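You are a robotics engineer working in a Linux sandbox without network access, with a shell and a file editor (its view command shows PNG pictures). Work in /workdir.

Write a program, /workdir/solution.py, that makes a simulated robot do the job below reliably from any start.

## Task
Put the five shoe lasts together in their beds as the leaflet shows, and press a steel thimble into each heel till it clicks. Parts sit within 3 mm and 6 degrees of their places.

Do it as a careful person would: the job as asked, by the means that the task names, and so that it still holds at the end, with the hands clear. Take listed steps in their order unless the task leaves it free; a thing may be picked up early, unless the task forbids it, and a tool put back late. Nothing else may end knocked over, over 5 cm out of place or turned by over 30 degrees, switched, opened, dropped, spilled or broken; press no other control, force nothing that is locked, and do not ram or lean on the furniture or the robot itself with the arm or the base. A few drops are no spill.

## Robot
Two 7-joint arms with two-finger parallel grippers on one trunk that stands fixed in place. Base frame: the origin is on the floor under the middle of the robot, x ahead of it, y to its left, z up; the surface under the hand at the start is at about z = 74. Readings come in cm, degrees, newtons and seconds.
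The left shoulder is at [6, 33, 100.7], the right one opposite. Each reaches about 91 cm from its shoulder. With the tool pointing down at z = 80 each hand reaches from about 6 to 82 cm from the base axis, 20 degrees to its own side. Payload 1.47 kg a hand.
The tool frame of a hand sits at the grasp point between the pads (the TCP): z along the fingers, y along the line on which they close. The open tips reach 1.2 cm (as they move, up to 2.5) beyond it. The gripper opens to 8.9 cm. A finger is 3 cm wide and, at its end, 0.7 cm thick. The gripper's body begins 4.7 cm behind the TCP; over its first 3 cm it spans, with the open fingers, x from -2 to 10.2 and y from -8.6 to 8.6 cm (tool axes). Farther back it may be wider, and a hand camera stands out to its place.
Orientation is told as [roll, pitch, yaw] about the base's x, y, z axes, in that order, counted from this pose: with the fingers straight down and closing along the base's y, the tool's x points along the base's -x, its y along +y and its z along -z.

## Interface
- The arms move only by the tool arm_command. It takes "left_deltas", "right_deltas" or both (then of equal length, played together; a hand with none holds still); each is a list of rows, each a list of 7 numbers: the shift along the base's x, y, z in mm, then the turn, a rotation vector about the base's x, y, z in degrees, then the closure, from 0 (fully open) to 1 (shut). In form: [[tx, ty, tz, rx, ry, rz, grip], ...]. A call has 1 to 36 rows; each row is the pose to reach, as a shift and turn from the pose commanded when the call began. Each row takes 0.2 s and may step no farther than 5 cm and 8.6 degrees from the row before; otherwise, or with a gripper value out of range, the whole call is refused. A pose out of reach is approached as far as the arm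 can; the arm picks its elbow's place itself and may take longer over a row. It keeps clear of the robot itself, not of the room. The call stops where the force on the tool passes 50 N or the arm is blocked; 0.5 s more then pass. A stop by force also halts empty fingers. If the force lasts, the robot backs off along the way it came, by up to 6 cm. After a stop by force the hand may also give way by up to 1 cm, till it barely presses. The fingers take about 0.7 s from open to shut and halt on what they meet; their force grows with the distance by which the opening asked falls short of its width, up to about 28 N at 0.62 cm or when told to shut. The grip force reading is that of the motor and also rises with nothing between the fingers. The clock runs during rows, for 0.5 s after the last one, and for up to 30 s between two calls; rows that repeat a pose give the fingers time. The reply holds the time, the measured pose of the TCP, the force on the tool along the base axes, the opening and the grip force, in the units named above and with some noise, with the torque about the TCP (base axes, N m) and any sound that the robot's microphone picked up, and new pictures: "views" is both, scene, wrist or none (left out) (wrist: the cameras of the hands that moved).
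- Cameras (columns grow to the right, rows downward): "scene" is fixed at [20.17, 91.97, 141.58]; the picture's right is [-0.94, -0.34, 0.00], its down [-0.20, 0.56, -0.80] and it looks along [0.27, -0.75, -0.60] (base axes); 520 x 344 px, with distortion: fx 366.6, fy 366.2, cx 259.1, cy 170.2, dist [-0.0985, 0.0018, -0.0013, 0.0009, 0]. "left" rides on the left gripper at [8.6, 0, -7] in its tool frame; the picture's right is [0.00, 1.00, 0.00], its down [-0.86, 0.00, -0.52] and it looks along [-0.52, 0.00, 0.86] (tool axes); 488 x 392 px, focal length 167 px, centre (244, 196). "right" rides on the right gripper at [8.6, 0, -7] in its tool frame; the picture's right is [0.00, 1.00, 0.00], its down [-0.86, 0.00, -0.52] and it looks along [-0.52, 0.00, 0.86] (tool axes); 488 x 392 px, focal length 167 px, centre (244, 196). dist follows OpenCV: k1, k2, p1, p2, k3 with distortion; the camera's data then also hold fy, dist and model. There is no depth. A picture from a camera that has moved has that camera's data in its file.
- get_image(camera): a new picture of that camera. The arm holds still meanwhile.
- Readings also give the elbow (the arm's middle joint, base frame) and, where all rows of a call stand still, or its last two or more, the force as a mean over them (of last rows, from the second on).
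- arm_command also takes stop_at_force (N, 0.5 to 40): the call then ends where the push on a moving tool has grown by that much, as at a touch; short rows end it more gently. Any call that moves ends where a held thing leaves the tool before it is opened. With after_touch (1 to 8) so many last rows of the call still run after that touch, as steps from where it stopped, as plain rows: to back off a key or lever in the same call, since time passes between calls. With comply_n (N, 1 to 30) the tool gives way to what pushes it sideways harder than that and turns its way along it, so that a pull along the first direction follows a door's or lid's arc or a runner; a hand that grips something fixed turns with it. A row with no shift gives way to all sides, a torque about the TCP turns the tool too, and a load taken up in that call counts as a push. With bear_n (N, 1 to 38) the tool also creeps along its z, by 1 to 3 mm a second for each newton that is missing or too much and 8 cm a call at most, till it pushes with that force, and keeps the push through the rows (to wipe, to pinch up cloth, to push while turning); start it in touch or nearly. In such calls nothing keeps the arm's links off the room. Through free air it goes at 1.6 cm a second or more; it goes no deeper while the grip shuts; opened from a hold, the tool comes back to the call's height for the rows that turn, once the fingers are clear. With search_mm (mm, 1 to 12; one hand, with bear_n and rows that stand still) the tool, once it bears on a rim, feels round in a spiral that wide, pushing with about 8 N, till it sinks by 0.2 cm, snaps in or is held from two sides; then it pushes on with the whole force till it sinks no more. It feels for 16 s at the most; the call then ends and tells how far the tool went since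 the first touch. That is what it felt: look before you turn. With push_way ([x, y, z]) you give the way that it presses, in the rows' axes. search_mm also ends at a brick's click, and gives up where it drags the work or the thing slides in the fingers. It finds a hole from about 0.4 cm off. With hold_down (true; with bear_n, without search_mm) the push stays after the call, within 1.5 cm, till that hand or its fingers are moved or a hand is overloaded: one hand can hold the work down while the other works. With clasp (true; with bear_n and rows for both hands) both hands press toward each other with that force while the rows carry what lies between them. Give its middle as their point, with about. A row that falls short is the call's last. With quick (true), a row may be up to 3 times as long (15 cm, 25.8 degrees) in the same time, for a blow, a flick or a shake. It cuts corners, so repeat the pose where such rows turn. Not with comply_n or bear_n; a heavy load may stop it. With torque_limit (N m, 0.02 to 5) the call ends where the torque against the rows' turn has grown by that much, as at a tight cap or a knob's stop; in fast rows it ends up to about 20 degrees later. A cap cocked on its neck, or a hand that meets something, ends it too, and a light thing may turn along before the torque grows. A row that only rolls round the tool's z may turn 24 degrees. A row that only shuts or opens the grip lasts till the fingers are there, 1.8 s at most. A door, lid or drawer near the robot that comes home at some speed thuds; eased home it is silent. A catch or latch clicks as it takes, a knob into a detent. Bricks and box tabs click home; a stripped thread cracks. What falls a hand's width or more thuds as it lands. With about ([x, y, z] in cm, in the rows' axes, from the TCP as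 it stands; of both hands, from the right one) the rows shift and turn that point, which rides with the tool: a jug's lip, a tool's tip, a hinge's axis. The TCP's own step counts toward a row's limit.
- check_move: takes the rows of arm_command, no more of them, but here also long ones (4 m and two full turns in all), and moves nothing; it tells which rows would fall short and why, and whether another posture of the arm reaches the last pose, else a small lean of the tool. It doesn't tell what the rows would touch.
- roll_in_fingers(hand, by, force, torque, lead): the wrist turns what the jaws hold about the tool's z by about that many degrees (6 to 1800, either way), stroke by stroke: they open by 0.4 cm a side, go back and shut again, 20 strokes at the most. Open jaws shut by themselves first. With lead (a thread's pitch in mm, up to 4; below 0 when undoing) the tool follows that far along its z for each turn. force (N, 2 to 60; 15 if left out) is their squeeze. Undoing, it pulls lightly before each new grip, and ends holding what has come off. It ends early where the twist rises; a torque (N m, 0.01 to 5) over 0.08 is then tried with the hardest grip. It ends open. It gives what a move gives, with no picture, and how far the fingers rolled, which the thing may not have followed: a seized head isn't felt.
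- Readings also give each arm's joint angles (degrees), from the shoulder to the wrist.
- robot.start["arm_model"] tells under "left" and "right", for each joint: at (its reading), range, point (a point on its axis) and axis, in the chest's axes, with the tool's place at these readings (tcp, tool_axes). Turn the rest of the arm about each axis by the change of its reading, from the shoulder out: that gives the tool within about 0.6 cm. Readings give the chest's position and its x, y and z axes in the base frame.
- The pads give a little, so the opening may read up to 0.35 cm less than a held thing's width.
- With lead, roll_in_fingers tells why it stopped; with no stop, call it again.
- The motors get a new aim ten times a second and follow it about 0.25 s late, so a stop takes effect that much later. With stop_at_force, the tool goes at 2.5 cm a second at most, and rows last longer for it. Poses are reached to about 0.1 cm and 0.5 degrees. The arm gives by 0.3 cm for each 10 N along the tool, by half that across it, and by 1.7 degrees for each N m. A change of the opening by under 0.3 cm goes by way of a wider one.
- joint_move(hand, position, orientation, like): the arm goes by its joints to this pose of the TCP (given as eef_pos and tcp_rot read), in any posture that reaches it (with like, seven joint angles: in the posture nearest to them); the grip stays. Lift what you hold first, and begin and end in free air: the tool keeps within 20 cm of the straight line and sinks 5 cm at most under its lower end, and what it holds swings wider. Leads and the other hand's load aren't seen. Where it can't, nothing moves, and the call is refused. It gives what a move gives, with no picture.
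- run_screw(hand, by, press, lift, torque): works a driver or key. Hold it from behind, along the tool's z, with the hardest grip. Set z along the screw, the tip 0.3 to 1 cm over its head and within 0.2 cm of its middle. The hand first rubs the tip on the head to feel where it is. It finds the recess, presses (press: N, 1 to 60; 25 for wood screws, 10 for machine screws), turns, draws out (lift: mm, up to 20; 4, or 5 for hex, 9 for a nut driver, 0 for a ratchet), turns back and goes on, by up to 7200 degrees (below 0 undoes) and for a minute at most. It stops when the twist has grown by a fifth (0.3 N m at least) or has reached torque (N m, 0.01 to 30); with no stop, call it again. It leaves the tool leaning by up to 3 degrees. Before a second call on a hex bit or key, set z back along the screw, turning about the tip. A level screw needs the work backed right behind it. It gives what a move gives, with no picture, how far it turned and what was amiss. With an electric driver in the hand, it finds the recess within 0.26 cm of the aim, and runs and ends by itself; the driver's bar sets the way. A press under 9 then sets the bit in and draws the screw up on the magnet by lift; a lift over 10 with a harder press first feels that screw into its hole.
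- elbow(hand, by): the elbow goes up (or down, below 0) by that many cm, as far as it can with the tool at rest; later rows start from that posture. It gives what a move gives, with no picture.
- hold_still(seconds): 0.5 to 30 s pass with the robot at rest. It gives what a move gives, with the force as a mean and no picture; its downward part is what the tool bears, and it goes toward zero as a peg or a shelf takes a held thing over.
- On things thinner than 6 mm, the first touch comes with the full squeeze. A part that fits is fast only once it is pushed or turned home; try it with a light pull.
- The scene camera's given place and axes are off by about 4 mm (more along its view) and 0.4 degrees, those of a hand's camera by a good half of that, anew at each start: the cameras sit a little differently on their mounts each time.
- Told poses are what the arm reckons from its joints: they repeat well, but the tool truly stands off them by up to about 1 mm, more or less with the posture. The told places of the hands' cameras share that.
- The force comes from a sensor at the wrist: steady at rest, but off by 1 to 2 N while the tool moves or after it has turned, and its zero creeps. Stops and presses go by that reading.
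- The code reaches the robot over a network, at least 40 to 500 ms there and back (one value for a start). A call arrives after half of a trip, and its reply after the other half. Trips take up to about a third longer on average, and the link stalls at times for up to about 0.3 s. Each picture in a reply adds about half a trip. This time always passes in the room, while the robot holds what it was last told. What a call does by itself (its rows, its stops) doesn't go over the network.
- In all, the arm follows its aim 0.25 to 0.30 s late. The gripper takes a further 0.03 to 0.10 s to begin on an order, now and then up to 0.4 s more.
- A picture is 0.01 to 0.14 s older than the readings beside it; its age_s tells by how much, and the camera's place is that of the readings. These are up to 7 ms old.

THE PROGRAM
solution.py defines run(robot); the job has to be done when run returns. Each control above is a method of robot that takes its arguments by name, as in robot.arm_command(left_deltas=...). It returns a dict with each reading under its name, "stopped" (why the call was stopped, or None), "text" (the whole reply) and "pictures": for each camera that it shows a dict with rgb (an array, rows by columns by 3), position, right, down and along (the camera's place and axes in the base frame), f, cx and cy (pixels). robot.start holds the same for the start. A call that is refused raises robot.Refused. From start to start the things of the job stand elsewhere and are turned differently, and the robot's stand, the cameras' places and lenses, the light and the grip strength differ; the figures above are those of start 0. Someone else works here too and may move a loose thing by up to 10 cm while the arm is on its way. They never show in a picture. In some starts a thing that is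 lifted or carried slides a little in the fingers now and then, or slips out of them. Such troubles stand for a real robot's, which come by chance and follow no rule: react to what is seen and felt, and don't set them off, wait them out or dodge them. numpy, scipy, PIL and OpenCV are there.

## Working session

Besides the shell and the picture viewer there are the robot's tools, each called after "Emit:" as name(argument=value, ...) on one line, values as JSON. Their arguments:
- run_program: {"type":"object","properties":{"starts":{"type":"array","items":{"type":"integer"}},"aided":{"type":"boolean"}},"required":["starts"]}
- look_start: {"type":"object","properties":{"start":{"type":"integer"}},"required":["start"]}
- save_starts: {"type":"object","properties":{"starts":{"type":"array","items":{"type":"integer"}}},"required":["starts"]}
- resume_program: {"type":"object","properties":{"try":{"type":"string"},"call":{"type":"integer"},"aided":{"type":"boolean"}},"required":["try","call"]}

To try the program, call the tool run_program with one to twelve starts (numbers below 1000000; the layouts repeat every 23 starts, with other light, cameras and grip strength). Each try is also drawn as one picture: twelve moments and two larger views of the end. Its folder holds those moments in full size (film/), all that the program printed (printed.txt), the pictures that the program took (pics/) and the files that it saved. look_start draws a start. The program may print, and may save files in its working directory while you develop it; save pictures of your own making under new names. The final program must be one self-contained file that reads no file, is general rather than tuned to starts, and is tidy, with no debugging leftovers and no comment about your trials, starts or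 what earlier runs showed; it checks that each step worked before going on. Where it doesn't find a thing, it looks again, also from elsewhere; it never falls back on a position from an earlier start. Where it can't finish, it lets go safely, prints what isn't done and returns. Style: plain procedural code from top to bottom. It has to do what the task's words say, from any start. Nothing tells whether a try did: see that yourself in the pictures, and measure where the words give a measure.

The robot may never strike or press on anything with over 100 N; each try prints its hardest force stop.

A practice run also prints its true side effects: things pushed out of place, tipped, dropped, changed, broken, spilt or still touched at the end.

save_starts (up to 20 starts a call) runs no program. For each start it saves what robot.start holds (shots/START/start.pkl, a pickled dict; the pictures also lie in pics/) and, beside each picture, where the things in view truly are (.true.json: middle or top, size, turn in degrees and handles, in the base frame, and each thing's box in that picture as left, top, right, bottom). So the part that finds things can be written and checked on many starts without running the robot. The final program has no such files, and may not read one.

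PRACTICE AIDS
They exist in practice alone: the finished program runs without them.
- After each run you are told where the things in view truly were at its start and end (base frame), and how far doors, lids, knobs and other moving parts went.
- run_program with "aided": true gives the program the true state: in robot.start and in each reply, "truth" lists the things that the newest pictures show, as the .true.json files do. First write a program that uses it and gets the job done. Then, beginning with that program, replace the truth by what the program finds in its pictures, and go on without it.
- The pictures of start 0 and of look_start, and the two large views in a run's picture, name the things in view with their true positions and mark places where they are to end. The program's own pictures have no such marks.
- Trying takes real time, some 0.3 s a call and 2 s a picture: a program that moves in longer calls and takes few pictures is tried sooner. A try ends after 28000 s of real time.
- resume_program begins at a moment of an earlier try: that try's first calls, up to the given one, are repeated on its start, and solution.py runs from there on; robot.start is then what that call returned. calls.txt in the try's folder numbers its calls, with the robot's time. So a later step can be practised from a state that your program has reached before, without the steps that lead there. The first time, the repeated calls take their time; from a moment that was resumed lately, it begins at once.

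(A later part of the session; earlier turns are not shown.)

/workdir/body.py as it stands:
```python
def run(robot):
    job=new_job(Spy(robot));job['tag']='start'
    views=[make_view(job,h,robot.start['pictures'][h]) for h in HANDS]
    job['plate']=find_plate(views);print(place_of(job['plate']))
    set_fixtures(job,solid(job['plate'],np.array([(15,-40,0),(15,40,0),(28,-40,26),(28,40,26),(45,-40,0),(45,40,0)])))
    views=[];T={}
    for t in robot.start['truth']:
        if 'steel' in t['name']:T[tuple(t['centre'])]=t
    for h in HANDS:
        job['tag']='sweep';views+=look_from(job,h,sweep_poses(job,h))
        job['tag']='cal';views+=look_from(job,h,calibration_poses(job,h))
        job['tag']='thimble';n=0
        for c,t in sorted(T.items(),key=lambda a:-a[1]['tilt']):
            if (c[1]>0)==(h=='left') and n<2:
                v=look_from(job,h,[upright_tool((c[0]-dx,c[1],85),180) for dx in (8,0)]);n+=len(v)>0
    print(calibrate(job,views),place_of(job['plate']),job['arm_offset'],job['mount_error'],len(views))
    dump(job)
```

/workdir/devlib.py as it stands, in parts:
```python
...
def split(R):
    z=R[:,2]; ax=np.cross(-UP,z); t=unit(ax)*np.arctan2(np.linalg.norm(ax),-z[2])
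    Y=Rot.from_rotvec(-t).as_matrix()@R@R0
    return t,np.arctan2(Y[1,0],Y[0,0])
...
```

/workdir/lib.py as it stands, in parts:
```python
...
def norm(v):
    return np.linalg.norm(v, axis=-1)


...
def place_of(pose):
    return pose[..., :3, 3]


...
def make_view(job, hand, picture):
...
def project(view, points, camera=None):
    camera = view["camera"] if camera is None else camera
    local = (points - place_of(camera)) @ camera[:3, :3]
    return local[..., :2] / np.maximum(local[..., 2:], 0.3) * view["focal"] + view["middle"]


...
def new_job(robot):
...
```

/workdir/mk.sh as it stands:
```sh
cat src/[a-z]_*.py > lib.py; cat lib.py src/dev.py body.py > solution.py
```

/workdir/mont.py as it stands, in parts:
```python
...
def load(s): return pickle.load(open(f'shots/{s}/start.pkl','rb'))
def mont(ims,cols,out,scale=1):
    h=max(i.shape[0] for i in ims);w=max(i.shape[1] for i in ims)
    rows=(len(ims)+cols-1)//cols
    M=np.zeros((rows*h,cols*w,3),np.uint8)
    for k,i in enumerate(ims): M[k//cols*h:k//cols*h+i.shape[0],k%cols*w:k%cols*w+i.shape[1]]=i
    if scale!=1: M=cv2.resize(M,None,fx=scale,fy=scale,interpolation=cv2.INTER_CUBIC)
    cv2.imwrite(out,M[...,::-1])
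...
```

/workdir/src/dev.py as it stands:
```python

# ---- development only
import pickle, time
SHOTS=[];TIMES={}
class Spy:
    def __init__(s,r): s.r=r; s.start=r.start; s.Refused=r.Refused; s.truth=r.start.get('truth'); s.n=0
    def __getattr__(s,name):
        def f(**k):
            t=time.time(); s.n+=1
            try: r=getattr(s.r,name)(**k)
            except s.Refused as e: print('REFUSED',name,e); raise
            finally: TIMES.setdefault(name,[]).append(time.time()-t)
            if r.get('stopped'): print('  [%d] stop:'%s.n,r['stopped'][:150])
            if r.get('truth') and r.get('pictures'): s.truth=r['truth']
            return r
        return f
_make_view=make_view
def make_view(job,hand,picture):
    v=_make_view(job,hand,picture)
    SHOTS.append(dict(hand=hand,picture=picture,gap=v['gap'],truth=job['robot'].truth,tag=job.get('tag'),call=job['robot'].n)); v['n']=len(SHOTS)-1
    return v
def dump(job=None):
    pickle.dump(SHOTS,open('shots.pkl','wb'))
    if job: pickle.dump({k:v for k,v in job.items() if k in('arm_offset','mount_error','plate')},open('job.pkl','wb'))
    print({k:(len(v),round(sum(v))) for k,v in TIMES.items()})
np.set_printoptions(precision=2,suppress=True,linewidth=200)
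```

Emit:
run_program(starts=[0,3,5,16,21,11], aided=true)

```text
start 0: the program ran to its end; ended at 96 s after 72 calls; force stops 0; side effects: none; picture: runs/007_start0/film.png
truly, at the start (base frame, cm): yellow last forepart middle [74.2, 13.6, 76.7], turned -166.0 degrees; yellow last heel middle [64.8, -33.2, 76.8], turned 83.0 degrees; green last forepart middle [41.8, 48.5, 76.7], turned -148.0 degrees; green last heel middle [44.4, -25.2, 76.8], turned 121.0 degrees; orange last forepart middle [64.1, 49.5, 76.7], turned 71.0 degrees; orange last heel middle [80.5, -32.3, 76.8], turned 159.0 degrees; blue last forepart middle [57.4, 27.6, 76.7], turned -168.0 degrees; blue last heel middle [67.4, -21.8, 76.8], turned -171.0 degrees; red last forepart middle [60.2, 38.5, 76.7], turned -79.0 degrees; red last heel middle [53.8, -24.2, 76.8], turned 83.0 degrees; steel thimble middle [38.8, -1.5, 74.7], turned 96.0 degrees; steel thimble middle [39.2, 32.2, 75.4], turned 155.0 degrees; steel thimble middle [37.4, -6.0, 75.4], turned -29.0 degrees; steel thimble middle [40.2, 26.3, 75.4], turned -5.0 degrees; steel thimble middle [42.1, 15.9, 75.4], turned 168.0 degrees; thimble block middle [43.7, -2.5, 74.8], turned -88.0 degrees
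truly, at the end (base frame, cm): yellow last forepart middle [74.2, 13.6, 76.7], turned -166.0 degrees; yellow last heel middle [64.8, -33.2, 76.8], turned 83.0 degrees; green last forepart middle [41.8, 48.5, 76.7], turned -148.0 degrees; green last heel middle [44.4, -25.2, 76.8], turned 121.0 degrees; orange last forepart middle [64.1, 49.5, 76.7], turned 71.0 degrees; orange last heel middle [80.5, -32.3, 76.8], turned 159.0 degrees; blue last forepart middle [57.4, 27.6, 76.7], turned -168.0 degrees; blue last heel middle [67.4, -21.8, 76.8], turned -171.0 degrees; red last forepart middle [60.2, 38.5, 76.7], turned -79.0 degrees; red last heel middle [53.8, -24.2, 76.8], turned 83.0 degrees; steel thimble middle [38.8, -1.5, 74.7], turned 96.0 degrees; steel thimble middle [39.2, 32.2, 75.4], turned 155.0 degrees; steel thimble middle [37.4, -6.0, 75.4], turned -29.0 degrees; steel thimble middle [40.2, 26.3, 75.4], turned -5.0 degrees; steel thimble middle [42.1, 15.9, 75.4], turned 168.0 degrees; thimble block middle [43.7, -2.5, 74.8], turned -88.0 degrees
[57.75  3.25 75.2 ]
True [57.59  2.97 75.2 ] {'left': array([-0.03,  0.02, -0.  ]), 'right': array([ 0.03, -0.02, -0.04])} {'left': array([-0.06, -0.04,  0.2 ,  0.11, -0.2 ,  0.04]), 'right': array([-0.08,  0.05,  0.22,  0.02, -0.2 ,  0.22])} 22
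{'joint_move': (14, 34), 'arm_command': (29, 47), 'get_image': (29, 30)}

start 3: the program ran to its end; ended at 93 s after 64 calls; force stops 0; side effects: none; picture: runs/007_start3/film.png
truly, at the start (base frame, cm): yellow last forepart middle [74.8, 53.3, 76.7], turned -78.0 degrees; yellow last heel middle [85.5, -1.4, 76.8], turned -27.0 degrees; green last forepart middle [54.0, 32.6, 76.7], turned -108.0 degrees; green last heel middle [49.1, -9.8, 76.8], turned -17.0 degrees; orange last forepart middle [59.5, 45.5, 76.7], turned 90.0 degrees; orange last heel middle [54.8, -18.8, 76.8], turned 21.0 degrees; blue last forepart middle [68.8, 34.9, 76.7], turned 2.0 degrees; blue last heel middle [73.0, -16.0, 76.8], turned 130.0 degrees; red last forepart middle [83.1, 39.4, 76.7], turned 86.0 degrees; red last heel middle [75.8, -27.1, 76.8], turned 18.0 degrees; steel thimble middle [47.8, 1.6, 75.4], turned 70.0 degrees; steel thimble middle [83.2, 6.5, 75.4], turned -175.0 degrees; steel thimble middle [45.7, 19.5, 75.4], turned -166.0 degrees; steel thimble middle [48.6, 26.0, 75.4], turned -95.0 degrees; steel thimble middle [47.2, 8.1, 75.4], turned -16.0 degrees; thimble block middle [52.5, 8.0, 74.8], turned -90.0 degrees
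truly, at the end (base frame, cm): yellow last forepart middle [74.8, 53.3, 76.7], turned -78.0 degrees; yellow last heel middle [85.5, -1.4, 76.8], turned -27.0 degrees; green last forepart middle [54.0, 32.6, 76.7], turned -108.0 degrees; green last heel middle [49.1, -9.8, 76.8], turned -17.0 degrees; orange last forepart middle [59.5, 45.5, 76.7], turned 90.0 degrees; orange last heel middle [54.8, -18.8, 76.8], turned 21.0 degrees; blue last forepart middle [68.8, 34.9, 76.7], turned 2.0 degrees; blue last heel middle [73.0, -16.0, 76.8], turned 130.0 degrees; red last forepart middle [83.1, 39.4, 76.7], turned 86.0 degrees; red last heel middle [75.8, -27.1, 76.8], turned 18.0 degrees; steel thimble middle [47.8, 1.6, 75.4], turned 70.0 degrees; steel thimble middle [83.2, 6.5, 75.4], turned -175.0 degrees; steel thimble middle [45.7, 19.5, 75.4], turned -166.0 degrees; steel thimble middle [48.6, 26.0, 75.4], turned -95.0 degrees; steel thimble middle [47.2, 8.1, 75.4], turned -16.0 degrees; thimble block middle [52.5, 8.0, 74.8], turned -90.0 degrees
[67.5  8.  75.2]
True [67.61  8.   75.2 ] {'left': array([-0.02,  0.03, -0.02]), 'right': array([ 0.02, -0.03, -0.06])} {'left': array([-0.36,  0.04,  0.2 , -0.03,  0.01,  0.11]), 'right': array([-0.09, -0.08, -0.34, -0.17,  0.04, -0.11])} 22
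{'joint_move': (12, 32), 'arm_command': (26, 43), 'get_image': (26, 29)}

start 5: the program ran to its end; ended at 107 s after 64 calls; force stops 0; side effects: none; picture: runs/007_start5/film.png
truly, at the start (base frame, cm): yellow last forepart middle [76.7, 47.5, 76.7], turned -52.0 degrees; yellow last heel middle [53.6, -13.7, 76.8], turned -149.0 degrees; green last forepart middle [54.9, 27.7, 76.7], turned -132.0 degrees; green last heel middle [89.3, -17.1, 76.8], turned -115.0 degrees; orange last forepart middle [53.5, 51.5, 76.7], turned 172.0 degrees; orange last heel middle [83.5, -3.8, 76.8], turned 118.0 degrees; blue last forepart middle [77.3, 34.3, 76.7], turned -46.0 degrees; blue last heel middle [66.1, -18.0, 76.8], turned -21.0 degrees; red last forepart middle [53.1, 39.7, 76.7], turned -105.0 degrees; red last heel middle [71.2, -31.0, 76.8], turned -125.0 degrees; steel thimble middle [83.4, 15.1, 75.4], turned 56.0 degrees; steel thimble middle [63.0, 33.6, 75.4], turned 173.0 degrees; steel thimble middle [46.8, 0.5, 75.4], turned -108.0 degrees; steel thimble middle [56.6, 14.6, 74.7], turned 78.0 degrees; steel thimble middle [47.0, 20.2, 75.4], turned -3.0 degrees; thimble block middle [52.5, 8.0, 74.8], turned -90.0 degrees
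truly, at the end (base frame, cm): yellow last forepart middle [76.7, 47.5, 76.7], turned -52.0 degrees; yellow last heel middle [53.6, -13.7, 76.8], turned -149.0 degrees; green last forepart middle [54.9, 27.7, 76.7], turned -132.0 degrees; green last heel middle [89.3, -17.1, 76.8], turned -115.0 degrees; orange last forepart middle [53.5, 51.5, 76.7], turned 172.0 degrees; orange last heel middle [83.5, -3.8, 76.8], turned 118.0 degrees; blue last forepart middle [77.3, 34.3, 76.7], turned -46.0 degrees; blue last heel middle [66.1, -18.0, 76.8], turned -21.0 degrees; red last forepart middle [53.1, 39.7, 76.7], turned -105.0 degrees; red last heel middle [71.2, -31.0, 76.8], turned -125.0 degrees; steel thimble middle [83.4, 15.1, 75.4], turned 56.0 degrees; steel thimble middle [63.0, 33.6, 75.4], turned 173.0 degrees; steel thimble middle [46.8, 0.5, 75.4], turned -108.0 degrees; steel thimble middle [56.6, 14.6, 74.7], turned 78.0 degrees; steel thimble middle [47.0, 20.2, 75.4], turned -3.0 degrees; thimble block middle [52.5, 8.0, 74.8], turned -90.0 degrees
[67.75  8.5  75.2 ]
True [67.57  8.04 75.2 ] {'left': array([ 0.03,  0.  , -0.01]), 'right': array([-0.03, -0.  , -0.02])} {'left': array([-0.22, -0.01,  0.05,  0.  , -0.22,  0.33]), 'right': array([-0.17, -0.06,  0.31,  0.12,  0.03, -0.06])} 22
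{'joint_move': (12, 34), 'arm_command': (26, 50), 'get_image': (26, 34)}

start 16: the program ran to its end; ended at 92 s after 69 calls; force stops 0; side effects: none; picture: runs/007_start16/film.png
truly, at the start (base frame, cm): yellow last forepart middle [76.7, 40.1, 76.7], turned 119.0 degrees; yellow last heel middle [42.7, -18.9, 76.8], turned -177.0 degrees; green last forepart middle [42.0, 24.2, 76.7], turned -162.0 degrees; green last heel middle [70.3, -35.5, 76.8], turned -70.0 degrees; orange last forepart middle [55.3, 47.8, 76.7], turned 59.0 degrees; orange last heel middle [50.0, -32.3, 76.8], turned 175.0 degrees; blue last forepart middle [69.7, 27.8, 76.7], turned -81.0 degrees; blue last heel middle [73.5, -8.6, 76.8], turned -12.0 degrees; red last forepart middle [48.5, 36.3, 76.7], turned -93.0 degrees; red last heel middle [41.7, -37.2, 76.8], turned 51.0 degrees; steel thimble middle [38.1, 11.8, 75.4], turned -88.0 degrees; steel thimble middle [46.2, 13.6, 74.7], turned 85.0 degrees; steel thimble middle [36.1, 0.6, 75.4], turned -146.0 degrees; steel thimble middle [64.2, -24.7, 75.4], turned -102.0 degrees; steel thimble middle [36.7, 8.4, 75.4], turned -85.0 degrees; thimble block middle [42.5, 3.0, 74.8], turned -90.0 degrees
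truly, at the end (base frame, cm): yellow last forepart middle [76.7, 40.1, 76.7], turned 119.0 degrees; yellow last heel middle [42.7, -18.9, 76.8], turned -177.0 degrees; green last forepart middle [42.0, 24.2, 76.7], turned -162.0 degrees; green last heel middle [70.3, -35.5, 76.8], turned -70.0 degrees; orange last forepart middle [55.3, 47.8, 76.7], turned 59.0 degrees; orange last heel middle [50.0, -32.3, 76.8], turned 175.0 degrees; blue last forepart middle [69.7, 27.8, 76.7], turned -81.0 degrees; blue last heel middle [73.5, -8.6, 76.8], turned -12.0 degrees; red last forepart middle [48.5, 36.3, 76.7], turned -93.0 degrees; red last heel middle [41.7, -37.2, 76.8], turned 51.0 degrees; steel thimble middle [38.1, 11.8, 75.4], turned -88.0 degrees; steel thimble middle [46.2, 13.6, 74.7], turned 85.0 degrees; steel thimble middle [36.1, 0.6, 75.4], turned -146.0 degrees; steel thimble middle [64.2, -24.7, 75.4], turned -102.0 degrees; steel thimble middle [36.7, 8.4, 75.4], turned -85.0 degrees; leaflet middle [90.6, -0.2, 87.3], turned -89.0 degrees
[57.5  3.  75.2]
True [57.61  2.97 75.2 ] {'left': array([0.02, 0.01, 0.04]), 'right': array([-0.02, -0.01, -0.08])} {'left': array([0.2 , 0.17, 0.07, 0.01, 0.06, 0.23]), 'right': array([-0.15,  0.01,  0.14, -0.07,  0.13, -0.18])} 22
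{'joint_move': (13, 30), 'arm_command': (28, 40), 'get_image': (28, 27)}

start 21: the program ran to its end; ended at 96 s after 69 calls; force stops 0; side effects: none; picture: runs/007_start21/film.png
truly, at the start (base frame, cm): yellow last forepart middle [80.7, 34.4, 76.7], turned 12.0 degrees; yellow last heel middle [51.9, -10.9, 76.8], turned -87.0 degrees; green last forepart middle [52.2, 54.2, 76.7], turned -167.0 degrees; green last heel middle [68.2, -22.9, 76.8], turned 44.0 degrees; orange last forepart middle [88.0, 49.7, 76.7], turned 25.0 degrees; orange last heel middle [57.2, -24.7, 76.8], turned 78.0 degrees; blue last forepart middle [52.4, 39.7, 76.7], turned -43.0 degrees; blue last heel middle [85.9, -20.6, 76.8], turned 139.0 degrees; red last forepart middle [68.7, 46.2, 76.7], turned 56.0 degrees; red last heel middle [53.4, -33.8, 76.8], turned 162.0 degrees; steel thimble middle [57.3, 31.5, 75.4], turned -18.0 degrees; steel thimble middle [53.5, 26.6, 75.4], turned -175.0 degrees; steel thimble middle [68.4, 35.0, 75.4], turned -78.0 degrees; steel thimble middle [57.9, 16.7, 75.4], turned -67.0 degrees; steel thimble middle [57.6, -3.1, 75.4], turned -72.0 degrees; thimble block middle [52.5, 8.0, 74.8], turned -90.0 degrees
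truly, at the end (base frame, cm): yellow last forepart middle [80.7, 34.4, 76.7], turned 12.0 degrees; yellow last heel middle [51.9, -10.9, 76.8], turned -87.0 degrees; green last forepart middle [52.2, 54.2, 76.7], turned -167.0 degrees; green last heel middle [68.2, -22.9, 76.8], turned 44.0 degrees; orange last forepart middle [88.0, 49.7, 76.7], turned 25.0 degrees; orange last heel middle [57.2, -24.7, 76.8], turned 78.0 degrees; blue last forepart middle [52.4, 39.7, 76.7], turned -43.0 degrees; blue last heel middle [85.9, -20.6, 76.8], turned 139.0 degrees; red last forepart middle [68.7, 46.2, 76.7], turned 56.0 degrees; red last heel middle [53.4, -33.8, 76.8], turned 162.0 degrees; steel thimble middle [57.3, 31.5, 75.4], turned -18.0 degrees; steel thimble middle [53.5, 26.6, 75.4], turned -175.0 degrees; steel thimble middle [57.9, 16.7, 75.4], turned -67.0 degrees; steel thimble middle [57.6, -3.1, 75.4], turned -72.0 degrees; thimble block middle [52.5, 8.0, 74.8], turned -90.0 degrees
[67.75  8.25 75.2 ]
True [67.65  7.96 75.2 ] {'left': array([-0.04,  0.04, -0.06]), 'right': array([ 0.04, -0.04, -0.06])} {'left': array([-0.27,  0.1 , -0.15,  0.03,  0.12,  0.31]), 'right': array([ 0.07,  0.08,  0.6 , -0.06, -0.18, -0.02])} 22
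{'joint_move': (13, 32), 'arm_command': (28, 43), 'get_image': (28, 29)}

start 11: the program ran to its end; ended at 92 s after 69 calls; force stops 0; side effects: none; picture: runs/007_start11/film.png
truly, at the start (base frame, cm): yellow last forepart middle [77.7, 26.1, 76.7], turned 168.0 degrees; yellow last heel middle [69.9, -21.5, 76.8], turned -7.0 degrees; green last forepart middle [54.8, 32.9, 76.7], turned 14.0 degrees; green last heel middle [58.8, -27.4, 76.8], turned 90.0 degrees; orange last forepart middle [54.4, 53.1, 76.7], turned 96.0 degrees; orange last heel middle [79.7, 4.3, 76.8], turned 172.0 degrees; blue last forepart middle [71.3, 39.0, 76.7], turned -85.0 degrees; blue last heel middle [79.3, -20.7, 76.8], turned -51.0 degrees; red last forepart middle [53.9, 43.4, 76.7], turned -93.0 degrees; red last heel middle [75.7, -30.6, 76.8], turned -142.0 degrees; steel thimble middle [46.6, 26.5, 75.4], turned 17.0 degrees; steel thimble middle [44.5, 39.0, 75.4], turned 150.0 degrees; steel thimble middle [51.4, 7.2, 75.4], turned 63.0 degrees; steel thimble middle [72.8, -13.9, 75.4], turned 51.0 degrees; steel thimble middle [80.1, -4.6, 75.4], turned -106.0 degrees; thimble block middle [47.5, 8.0, 74.8], turned -90.0 degrees
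truly, at the end (base frame, cm): yellow last forepart middle [77.7, 26.1, 76.7], turned 168.0 degrees; yellow last heel middle [69.9, -21.5, 76.8], turned -7.0 degrees; green last forepart middle [54.8, 32.9, 76.7], turned 14.0 degrees; green last heel middle [58.8, -27.4, 76.8], turned 90.0 degrees; orange last forepart middle [54.4, 53.1, 76.7], turned 96.0 degrees; orange last heel middle [79.7, 4.3, 76.8], turned 172.0 degrees; blue last forepart middle [71.3, 39.0, 76.7], turned -85.0 degrees; blue last heel middle [79.3, -20.7, 76.8], turned -51.0 degrees; red last forepart middle [53.9, 43.4, 76.7], turned -93.0 degrees; red last heel middle [75.7, -30.6, 76.8], turned -142.0 degrees; steel thimble middle [46.6, 26.5, 75.4], turned 17.0 degrees; steel thimble middle [44.5, 39.0, 75.4], turned 150.0 degrees; steel thimble middle [51.4, 7.2, 75.4], turned 63.0 degrees; steel thimble middle [72.8, -13.9, 75.4], turned 51.0 degrees; steel thimble middle [80.1, -4.6, 75.4], turned -106.0 degrees; thimble block middle [47.5, 8.0, 74.8], turned -90.0 degrees
[62.5   7.75 75.2 ]
  [1] stop: stopped (right hand): the arm was blocked (forearm on something outside); the commanded pose is now the measured one
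True [62.63  8.   75.2 ] {'left': array([-0.03, -0.02, -0.02]), 'right': array([ 0.03,  0.02, -0.01])} {'left': array([-0.09,  0.05,  0.05,  0.17,  0.19,  0.02]), 'right': array([ 0.15, -0.11,  0.11, -0.29,  0.07,  0.18])} 22
{'joint_move': (15, 36), 'arm_command': (27, 41), 'get_image': (27, 25)}
```

```bash
cd /workdir && head -8 runs/007_start11/calls.txt; cat runs/007_start11/printed.txt; python -c "
import pickle,numpy as np
for s in range(23):
    d=pickle.load(open(f'shots/{s}/start.pkl','rb'))
    print(s,d['right_eef_pos'],d['right_joint angles'],d['right_elbow'],d['left_eef_pos'],d['left_elbow'])
"; ls runs/007_start11 runs/007_start11/film
```

```text
1 2.8 s joint_move
2 6.1 s joint_move
3 7.1 s joint_move
4 10.0 s joint_move
5 11.2 s arm_command
6 11.3 s get_image
7 13.3 s arm_command
8 13.4 s get_image
[62.5   7.75 75.2 ]
  [1] stop: stopped (right hand): the arm was blocked (forearm on something outside); the commanded pose is now the measured one
True [62.63  8.   75.2 ] {'left': array([-0.03, -0.02, -0.02]), 'right': array([ 0.03,  0.02, -0.01])} {'left': array([-0.09,  0.05,  0.05,  0.17,  0.19,  0.02]), 'right': array([ 0.15, -0.11,  0.11, -0.29,  0.07,  0.18])} 22
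{'joint_move': (15, 36), 'arm_command': (27, 41), 'get_image': (27, 25)}
0 [59.11, -23.85, 99.1] [-33.9, 18.2, 50.6, 97.2, -14.8, 71.6, -160.0] [18.51, -36.5, 127.51] [43.79, 15.01, 106.63] [5.87, 34.7, 130.41]
1 [41.4, -20.83, 104.67] [79.7, -33.4, -47.0, 123.0, -24.0, 81.9, -138.4] [7.4, -46.6, 127.11] [41.45, 20.62, 102.51] [2.4, 37.69, 129.9]
2 [36.83, -13.46, 107.4] [61.0, -24.4, -22.7, 121.0, -9.4, 81.8, -138.5] [4.0, -40.71, 129.4] [40.99, 21.44, 105.66] [1.69, 38.09, 129.71]
3 [45.46, -8.63, 100.5] [26.0, -2.4, 5.6, 113.4, 0.2, 69.0, -148.5] [9.39, -30.78, 130.2] [43.75, 30.87, 105.79] [2.8, 42.92, 128.6]
4 [42.43, -18.43, 107.91] [58.1, -19.9, -30.1, 115.5, -9.9, 82.0, -149.0] [5.19, -39.2, 129.8] [43.19, 16.71, 99.86] [5.19, 35.29, 130.4]
5 [45.11, -10.29, 102.08] [30.3, -5.0, -0.1, 113.6, 0.0, 71.3, -149.9] [8.3, -31.69, 130.3] [41.26, 21.0, 103.23] [8.21, 47.98, 126.28]
6 [40.64, -28.79, 104.18] [63.3, -37.6, -42.3, 127.8, -24.5, 82.6, -149.2] [2.51, -47.78, 126.32] [37.64, 10.71, 108.75] [5.2, 38.2, 130.01]
7 [44.45, -12.96, 104.34] [55.3, -10.0, -25.5, 114.0, -4.4, 75.0, -148.7] [7.61, -34.59, 130.39] [47.78, 23.8, 101.17] [11.2, 45.69, 127.11]
8 [45.48, -8.29, 98.16] [26.2, -1.2, 5.8, 115.9, 0.1, 65.3, -148.2] [9.89, -30.48, 130.1] [45.55, 32.53, 98.47] [5.01, 20.1, 127.48]
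9 [44.19, -13.77, 101.49] [58.1, -11.0, -29.0, 119.3, -5.6, 70.5, -148.6] [7.6, -35.32, 130.3] [40.02, 23.23, 108.69] [0.5, 38.7, 129.39]
10 [38.34, -8.06, 106.4] [45.8, -13.9, -7.2, 115.4, -1.7, 78.4, -140.8] [5.08, -34.9, 130.42] [41.04, 21.35, 104.86] [8.2, 48.4, 126.08]
11 [41.94, -19.61, 104.43] [35.3, -19.1, -12.7, 123.0, -4.3, 75.8, -155.7] [2.78, -36.71, 130.09] [52.74, 27.18, 98.79] [13.31, 42.9, 127.81]
12 [48.52, -7.57, 99.42] [11.8, 4.2, 19.7, 107.8, -1.5, 68.3, -148.0] [12.6, -29.82, 129.59] [46.58, 33.99, 100.98] [5.3, 23.61, 128.88]
13 [43.44, -16.07, 107.32] [85.2, -22.9, -49.9, 112.9, -17.5, 82.6, -140.0] [9.31, -41.59, 129.01] [37.22, 11.96, 106.85] [4.6, 39.51, 129.71]
14 [57.66, -33.18, 101.15] [112.2, -42.0, -87.8, 97.6, -42.1, 85.7, -151.0] [18.21, -48.99, 122.6] [43.19, 16.82, 105.1] [4.9, 35.58, 130.31]
15 [44.29, -13.37, 98.55] [52.1, -8.9, -23.7, 122.7, -3.8, 65.5, -149.7] [7.8, -34.1, 130.4] [42.03, 19.41, 104.09] [7.51, 44.5, 128.09]
16 [50.68, -20.95, 98.0] [11.8, -1.7, 3.3, 116.8, 0.1, 64.9, -164.9] [10.21, -31.8, 130.1] [47.86, 23.75, 100.47] [10.89, 45.0, 127.5]
17 [40.85, -21.91, 107.41] [78.1, -34.7, -44.3, 119.9, -23.7, 86.7, -139.2] [6.81, -47.01, 126.91] [42.27, 18.87, 106.56] [3.5, 36.7, 130.11]
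18 [43.18, -16.66, 100.32] [82.8, -23.1, -51.4, 124.4, -19.0, 71.4, -140.1] [9.0, -41.9, 128.9] [43.99, 14.55, 106.83] [6.51, 34.9, 130.42]
19 [40.91, -21.65, 108.06] [78.4, -34.1, -44.2, 118.5, -23.1, 87.6, -139.4] [6.93, -46.8, 127.1] [47.71, 24.05, 99.16] [10.89, 45.4, 127.31]
20 [41.43, -20.68, 108.55] [62.6, -25.2, -34.1, 117.0, -13.8, 84.4, -147.6] [4.72, -41.89, 129.09] [56.7, 32.46, 100.01] [18.59, 51.08, 120.61]
21 [38.6, -6.71, 105.69] [37.2, -11.8, 1.5, 114.7, 0.3, 77.0, -141.3] [5.19, -33.42, 130.49] [46.45, 28.99, 104.11] [4.4, 36.51, 130.19]
22 [40.99, -21.39, 108.53] [78.8, -33.5, -44.2, 117.5, -22.7, 88.1, -139.5] [7.09, -46.5, 127.2] [41.53, 20.45, 104.22] [2.41, 37.59, 129.9]
runs/007_start11:
calls.txt
film
film.png
job.pkl
pics
printed.txt
shots.pkl
solution.py

runs/007_start11/film:
00_0s.png
01_6s.png
02_18s.png
03_23s.png
04_30s.png
05_44s.png
06_49s.png
07_61s.png
08_68s.png
09_74s.png
10_91s.png
11_92s.png
```

View /workdir/runs/007_start11/film.png

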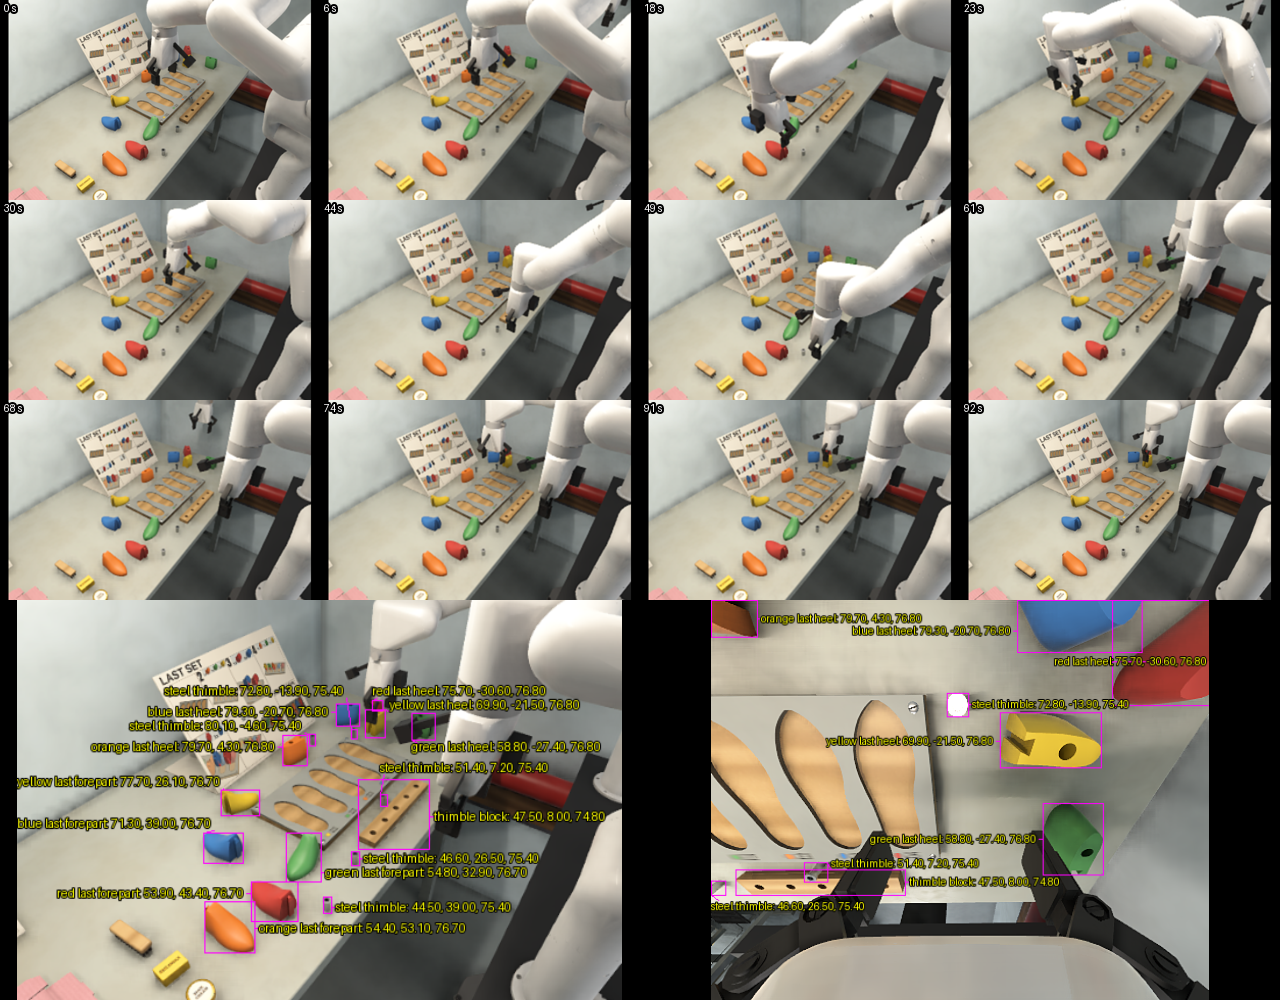

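```bash
cd /workdir && cat mont.py && python -c "
from mont import *
from PIL import Image
import numpy as np,glob
ims=[np.array(Image.open(f).convert('RGB')) for f in ['runs/007_start11/film/00_0s.png','runs/007_start11/film/01_6s.png','runs/007_start11/film/03_23s.png','runs/007_start11/film/06_49s.png']+sorted(glob.glob('runs/007_start21/film/*'))[1:5:3]]
mont(ims,2,'v/a.png',1.2)
"
```

```text
import pickle,cv2,numpy as np,sys
def load(s): return pickle.load(open(f'shots/{s}/start.pkl','rb'))
def mont(ims,cols,out,scale=1):
    h=max(i.shape[0] for i in ims);w=max(i.shape[1] for i in ims)
    rows=(len(ims)+cols-1)//cols
    M=np.zeros((rows*h,cols*w,3),np.uint8)
    for k,i in enumerate(ims): M[k//cols*h:k//cols*h+i.shape[0],k%cols*w:k%cols*w+i.shape[1]]=i
    if scale!=1: M=cv2.resize(M,None,fx=scale,fy=scale,interpolation=cv2.INTER_CUBIC)
    cv2.imwrite(out,M[...,::-1])
if __name__=='__main__':
    for c in ['scene','left','right']:
        mont([load(s)['pictures'][c]['rgb'] for s in range(12)],4,f'v/{c}_a.png')
        mont([load(s)['pictures'][c]['rgb'] for s in range(12,23)],4,f'v/{c}_b.png')
```

View /workdir/v/a.png

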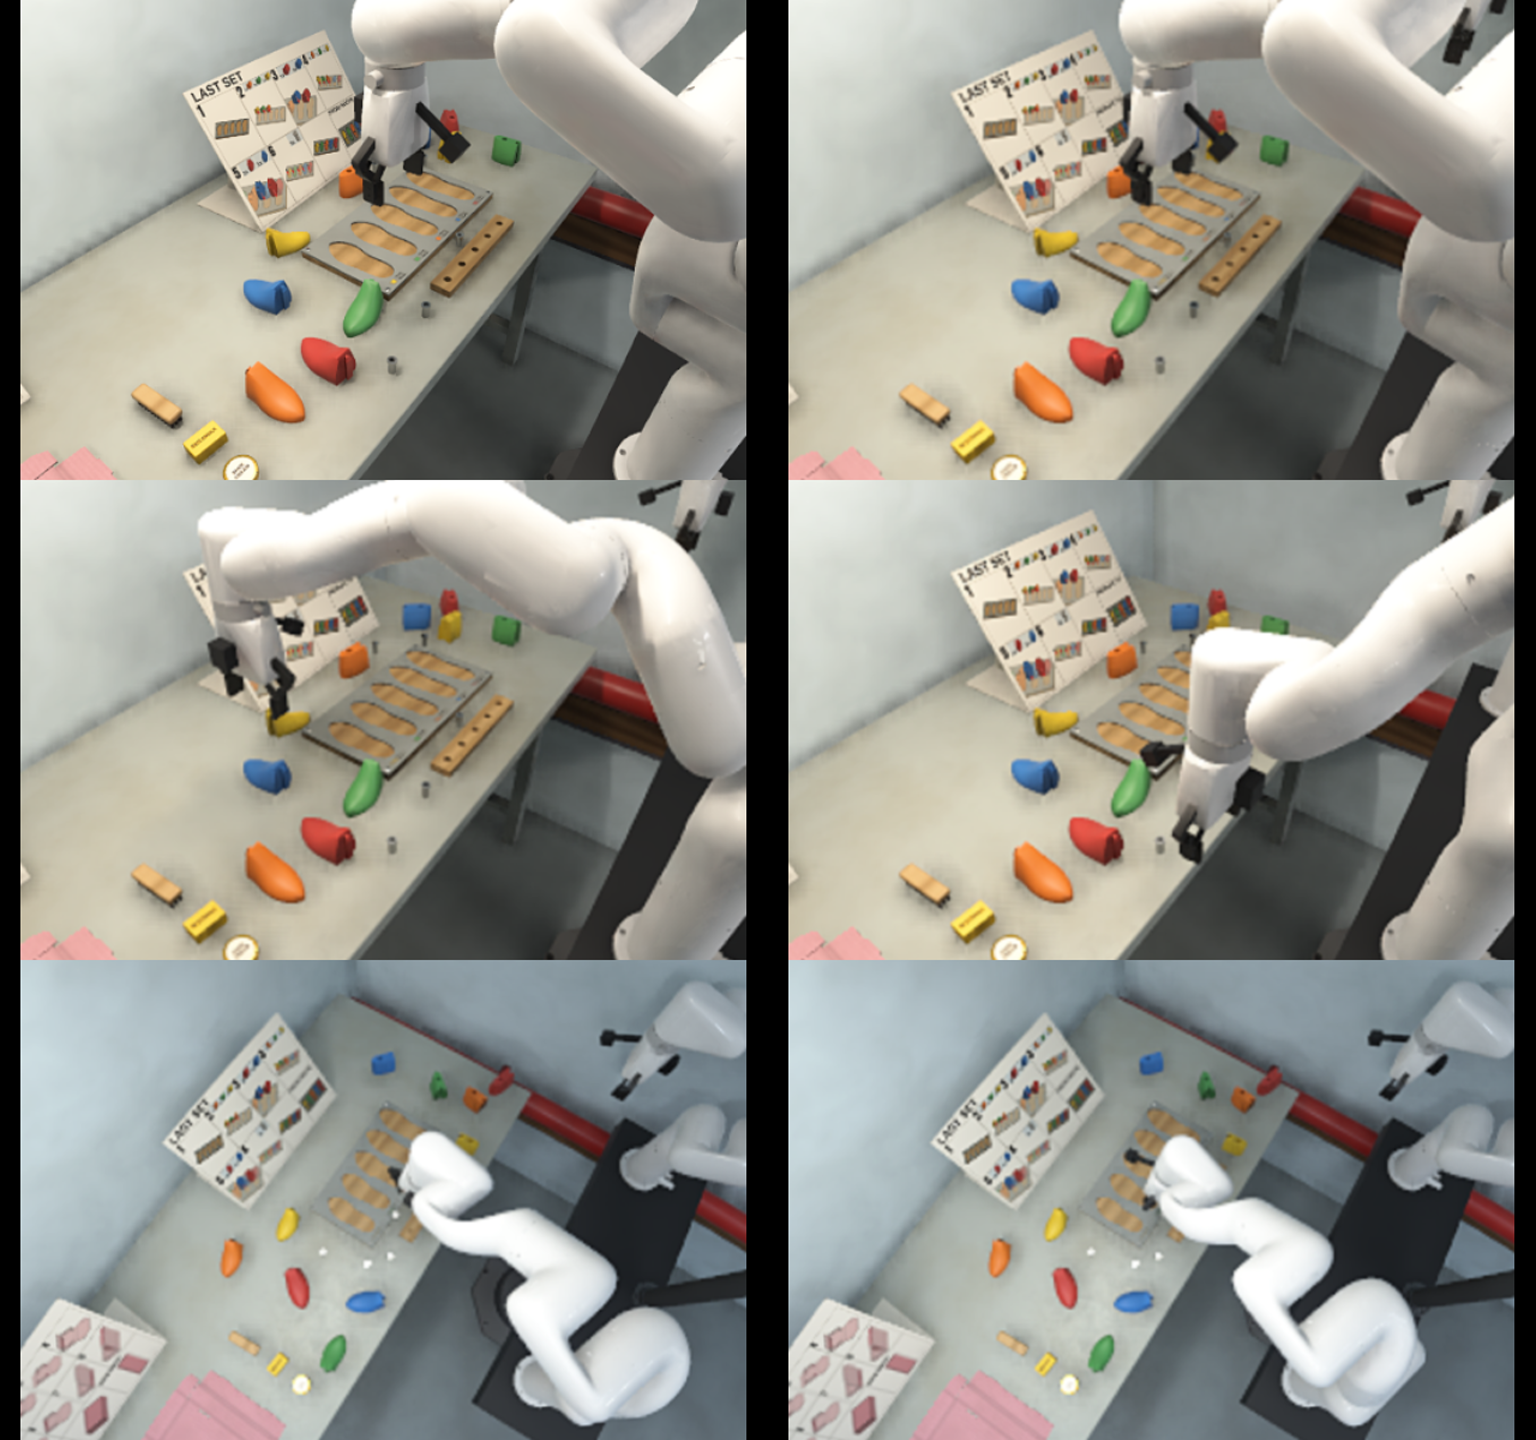

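```bash
cd /workdir && cat > off.py <<'E'
"""offline helpers"""
import pickle,numpy as np,cv2,os,time
os.system('sh mk.sh')
from lib import *
from mont import mont
np.set_printoptions(precision=2,suppress=True,linewidth=200)
class Fake:
    def __init__(s,st): s.start=st
def load_run(d):
    s=int(d.split('start')[-1])%23
    job=new_job(Fake(pickle.load(open(f'shots/{s}/start.pkl','rb'))))
    job.update(pickle.load(open(f'runs/{d}/job.pkl','rb')))
    views=[]
    for n,S in enumerate(pickle.load(open(f'runs/{d}/shots.pkl','rb'))):
        job['readings'][S['hand']+'_finger_gap']=S['gap']
        v=make_view(job,S['hand'],S['picture']);v.update(tag=S['tag'],truth=S['truth'],n=n,call=S['call']);views.append(v)
    return job,views
def truths(views):
    T={}
    for v in views:
        for t in v['truth'] or []: T[t['name'],tuple(np.round(t['centre']))]=t
    return list(T.values())
def u8(im): return np.clip(im,0,255).astype(np.uint8)
RUNS=['007_start%d'%s for s in (0,3,5,16,21,11)]
E
python -c "
from off import *
job,V=load_run('007_start5')
mont([u8(v['image']) for v in V if v['tag']=='sweep'],4,'v/a.png')
ims=[]
for r in RUNS:
    job,V=load_run(r)
    T=[t for t in truths(V) if 'steel' in t['name']]
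    for v in V:
        if v['tag']=='thimble':
            t=min(T,key=lambda t:norm(np.array(t['centre'])-place_of(v['tool'])-[4,0,0]))
            p=project(v,np.array(t['centre']))
            ims.append(cv2.resize(cv2.getRectSubPix(u8(v['image']),(48,48),tuple(p)),None,fx=4,fy=4,interpolation=cv2.INTER_CUBIC))
mont(ims,8,'v/b.png')
print(T[0])
"
```

```text
{'name': 'steel thimble', 'centre': [46.6, 26.5, 75.4], 'size': [1.6, 1.6, 2.8], 'yaw': 17.0, 'tilt': 0, 'foot_top_z': [74.0, 76.8]}
```

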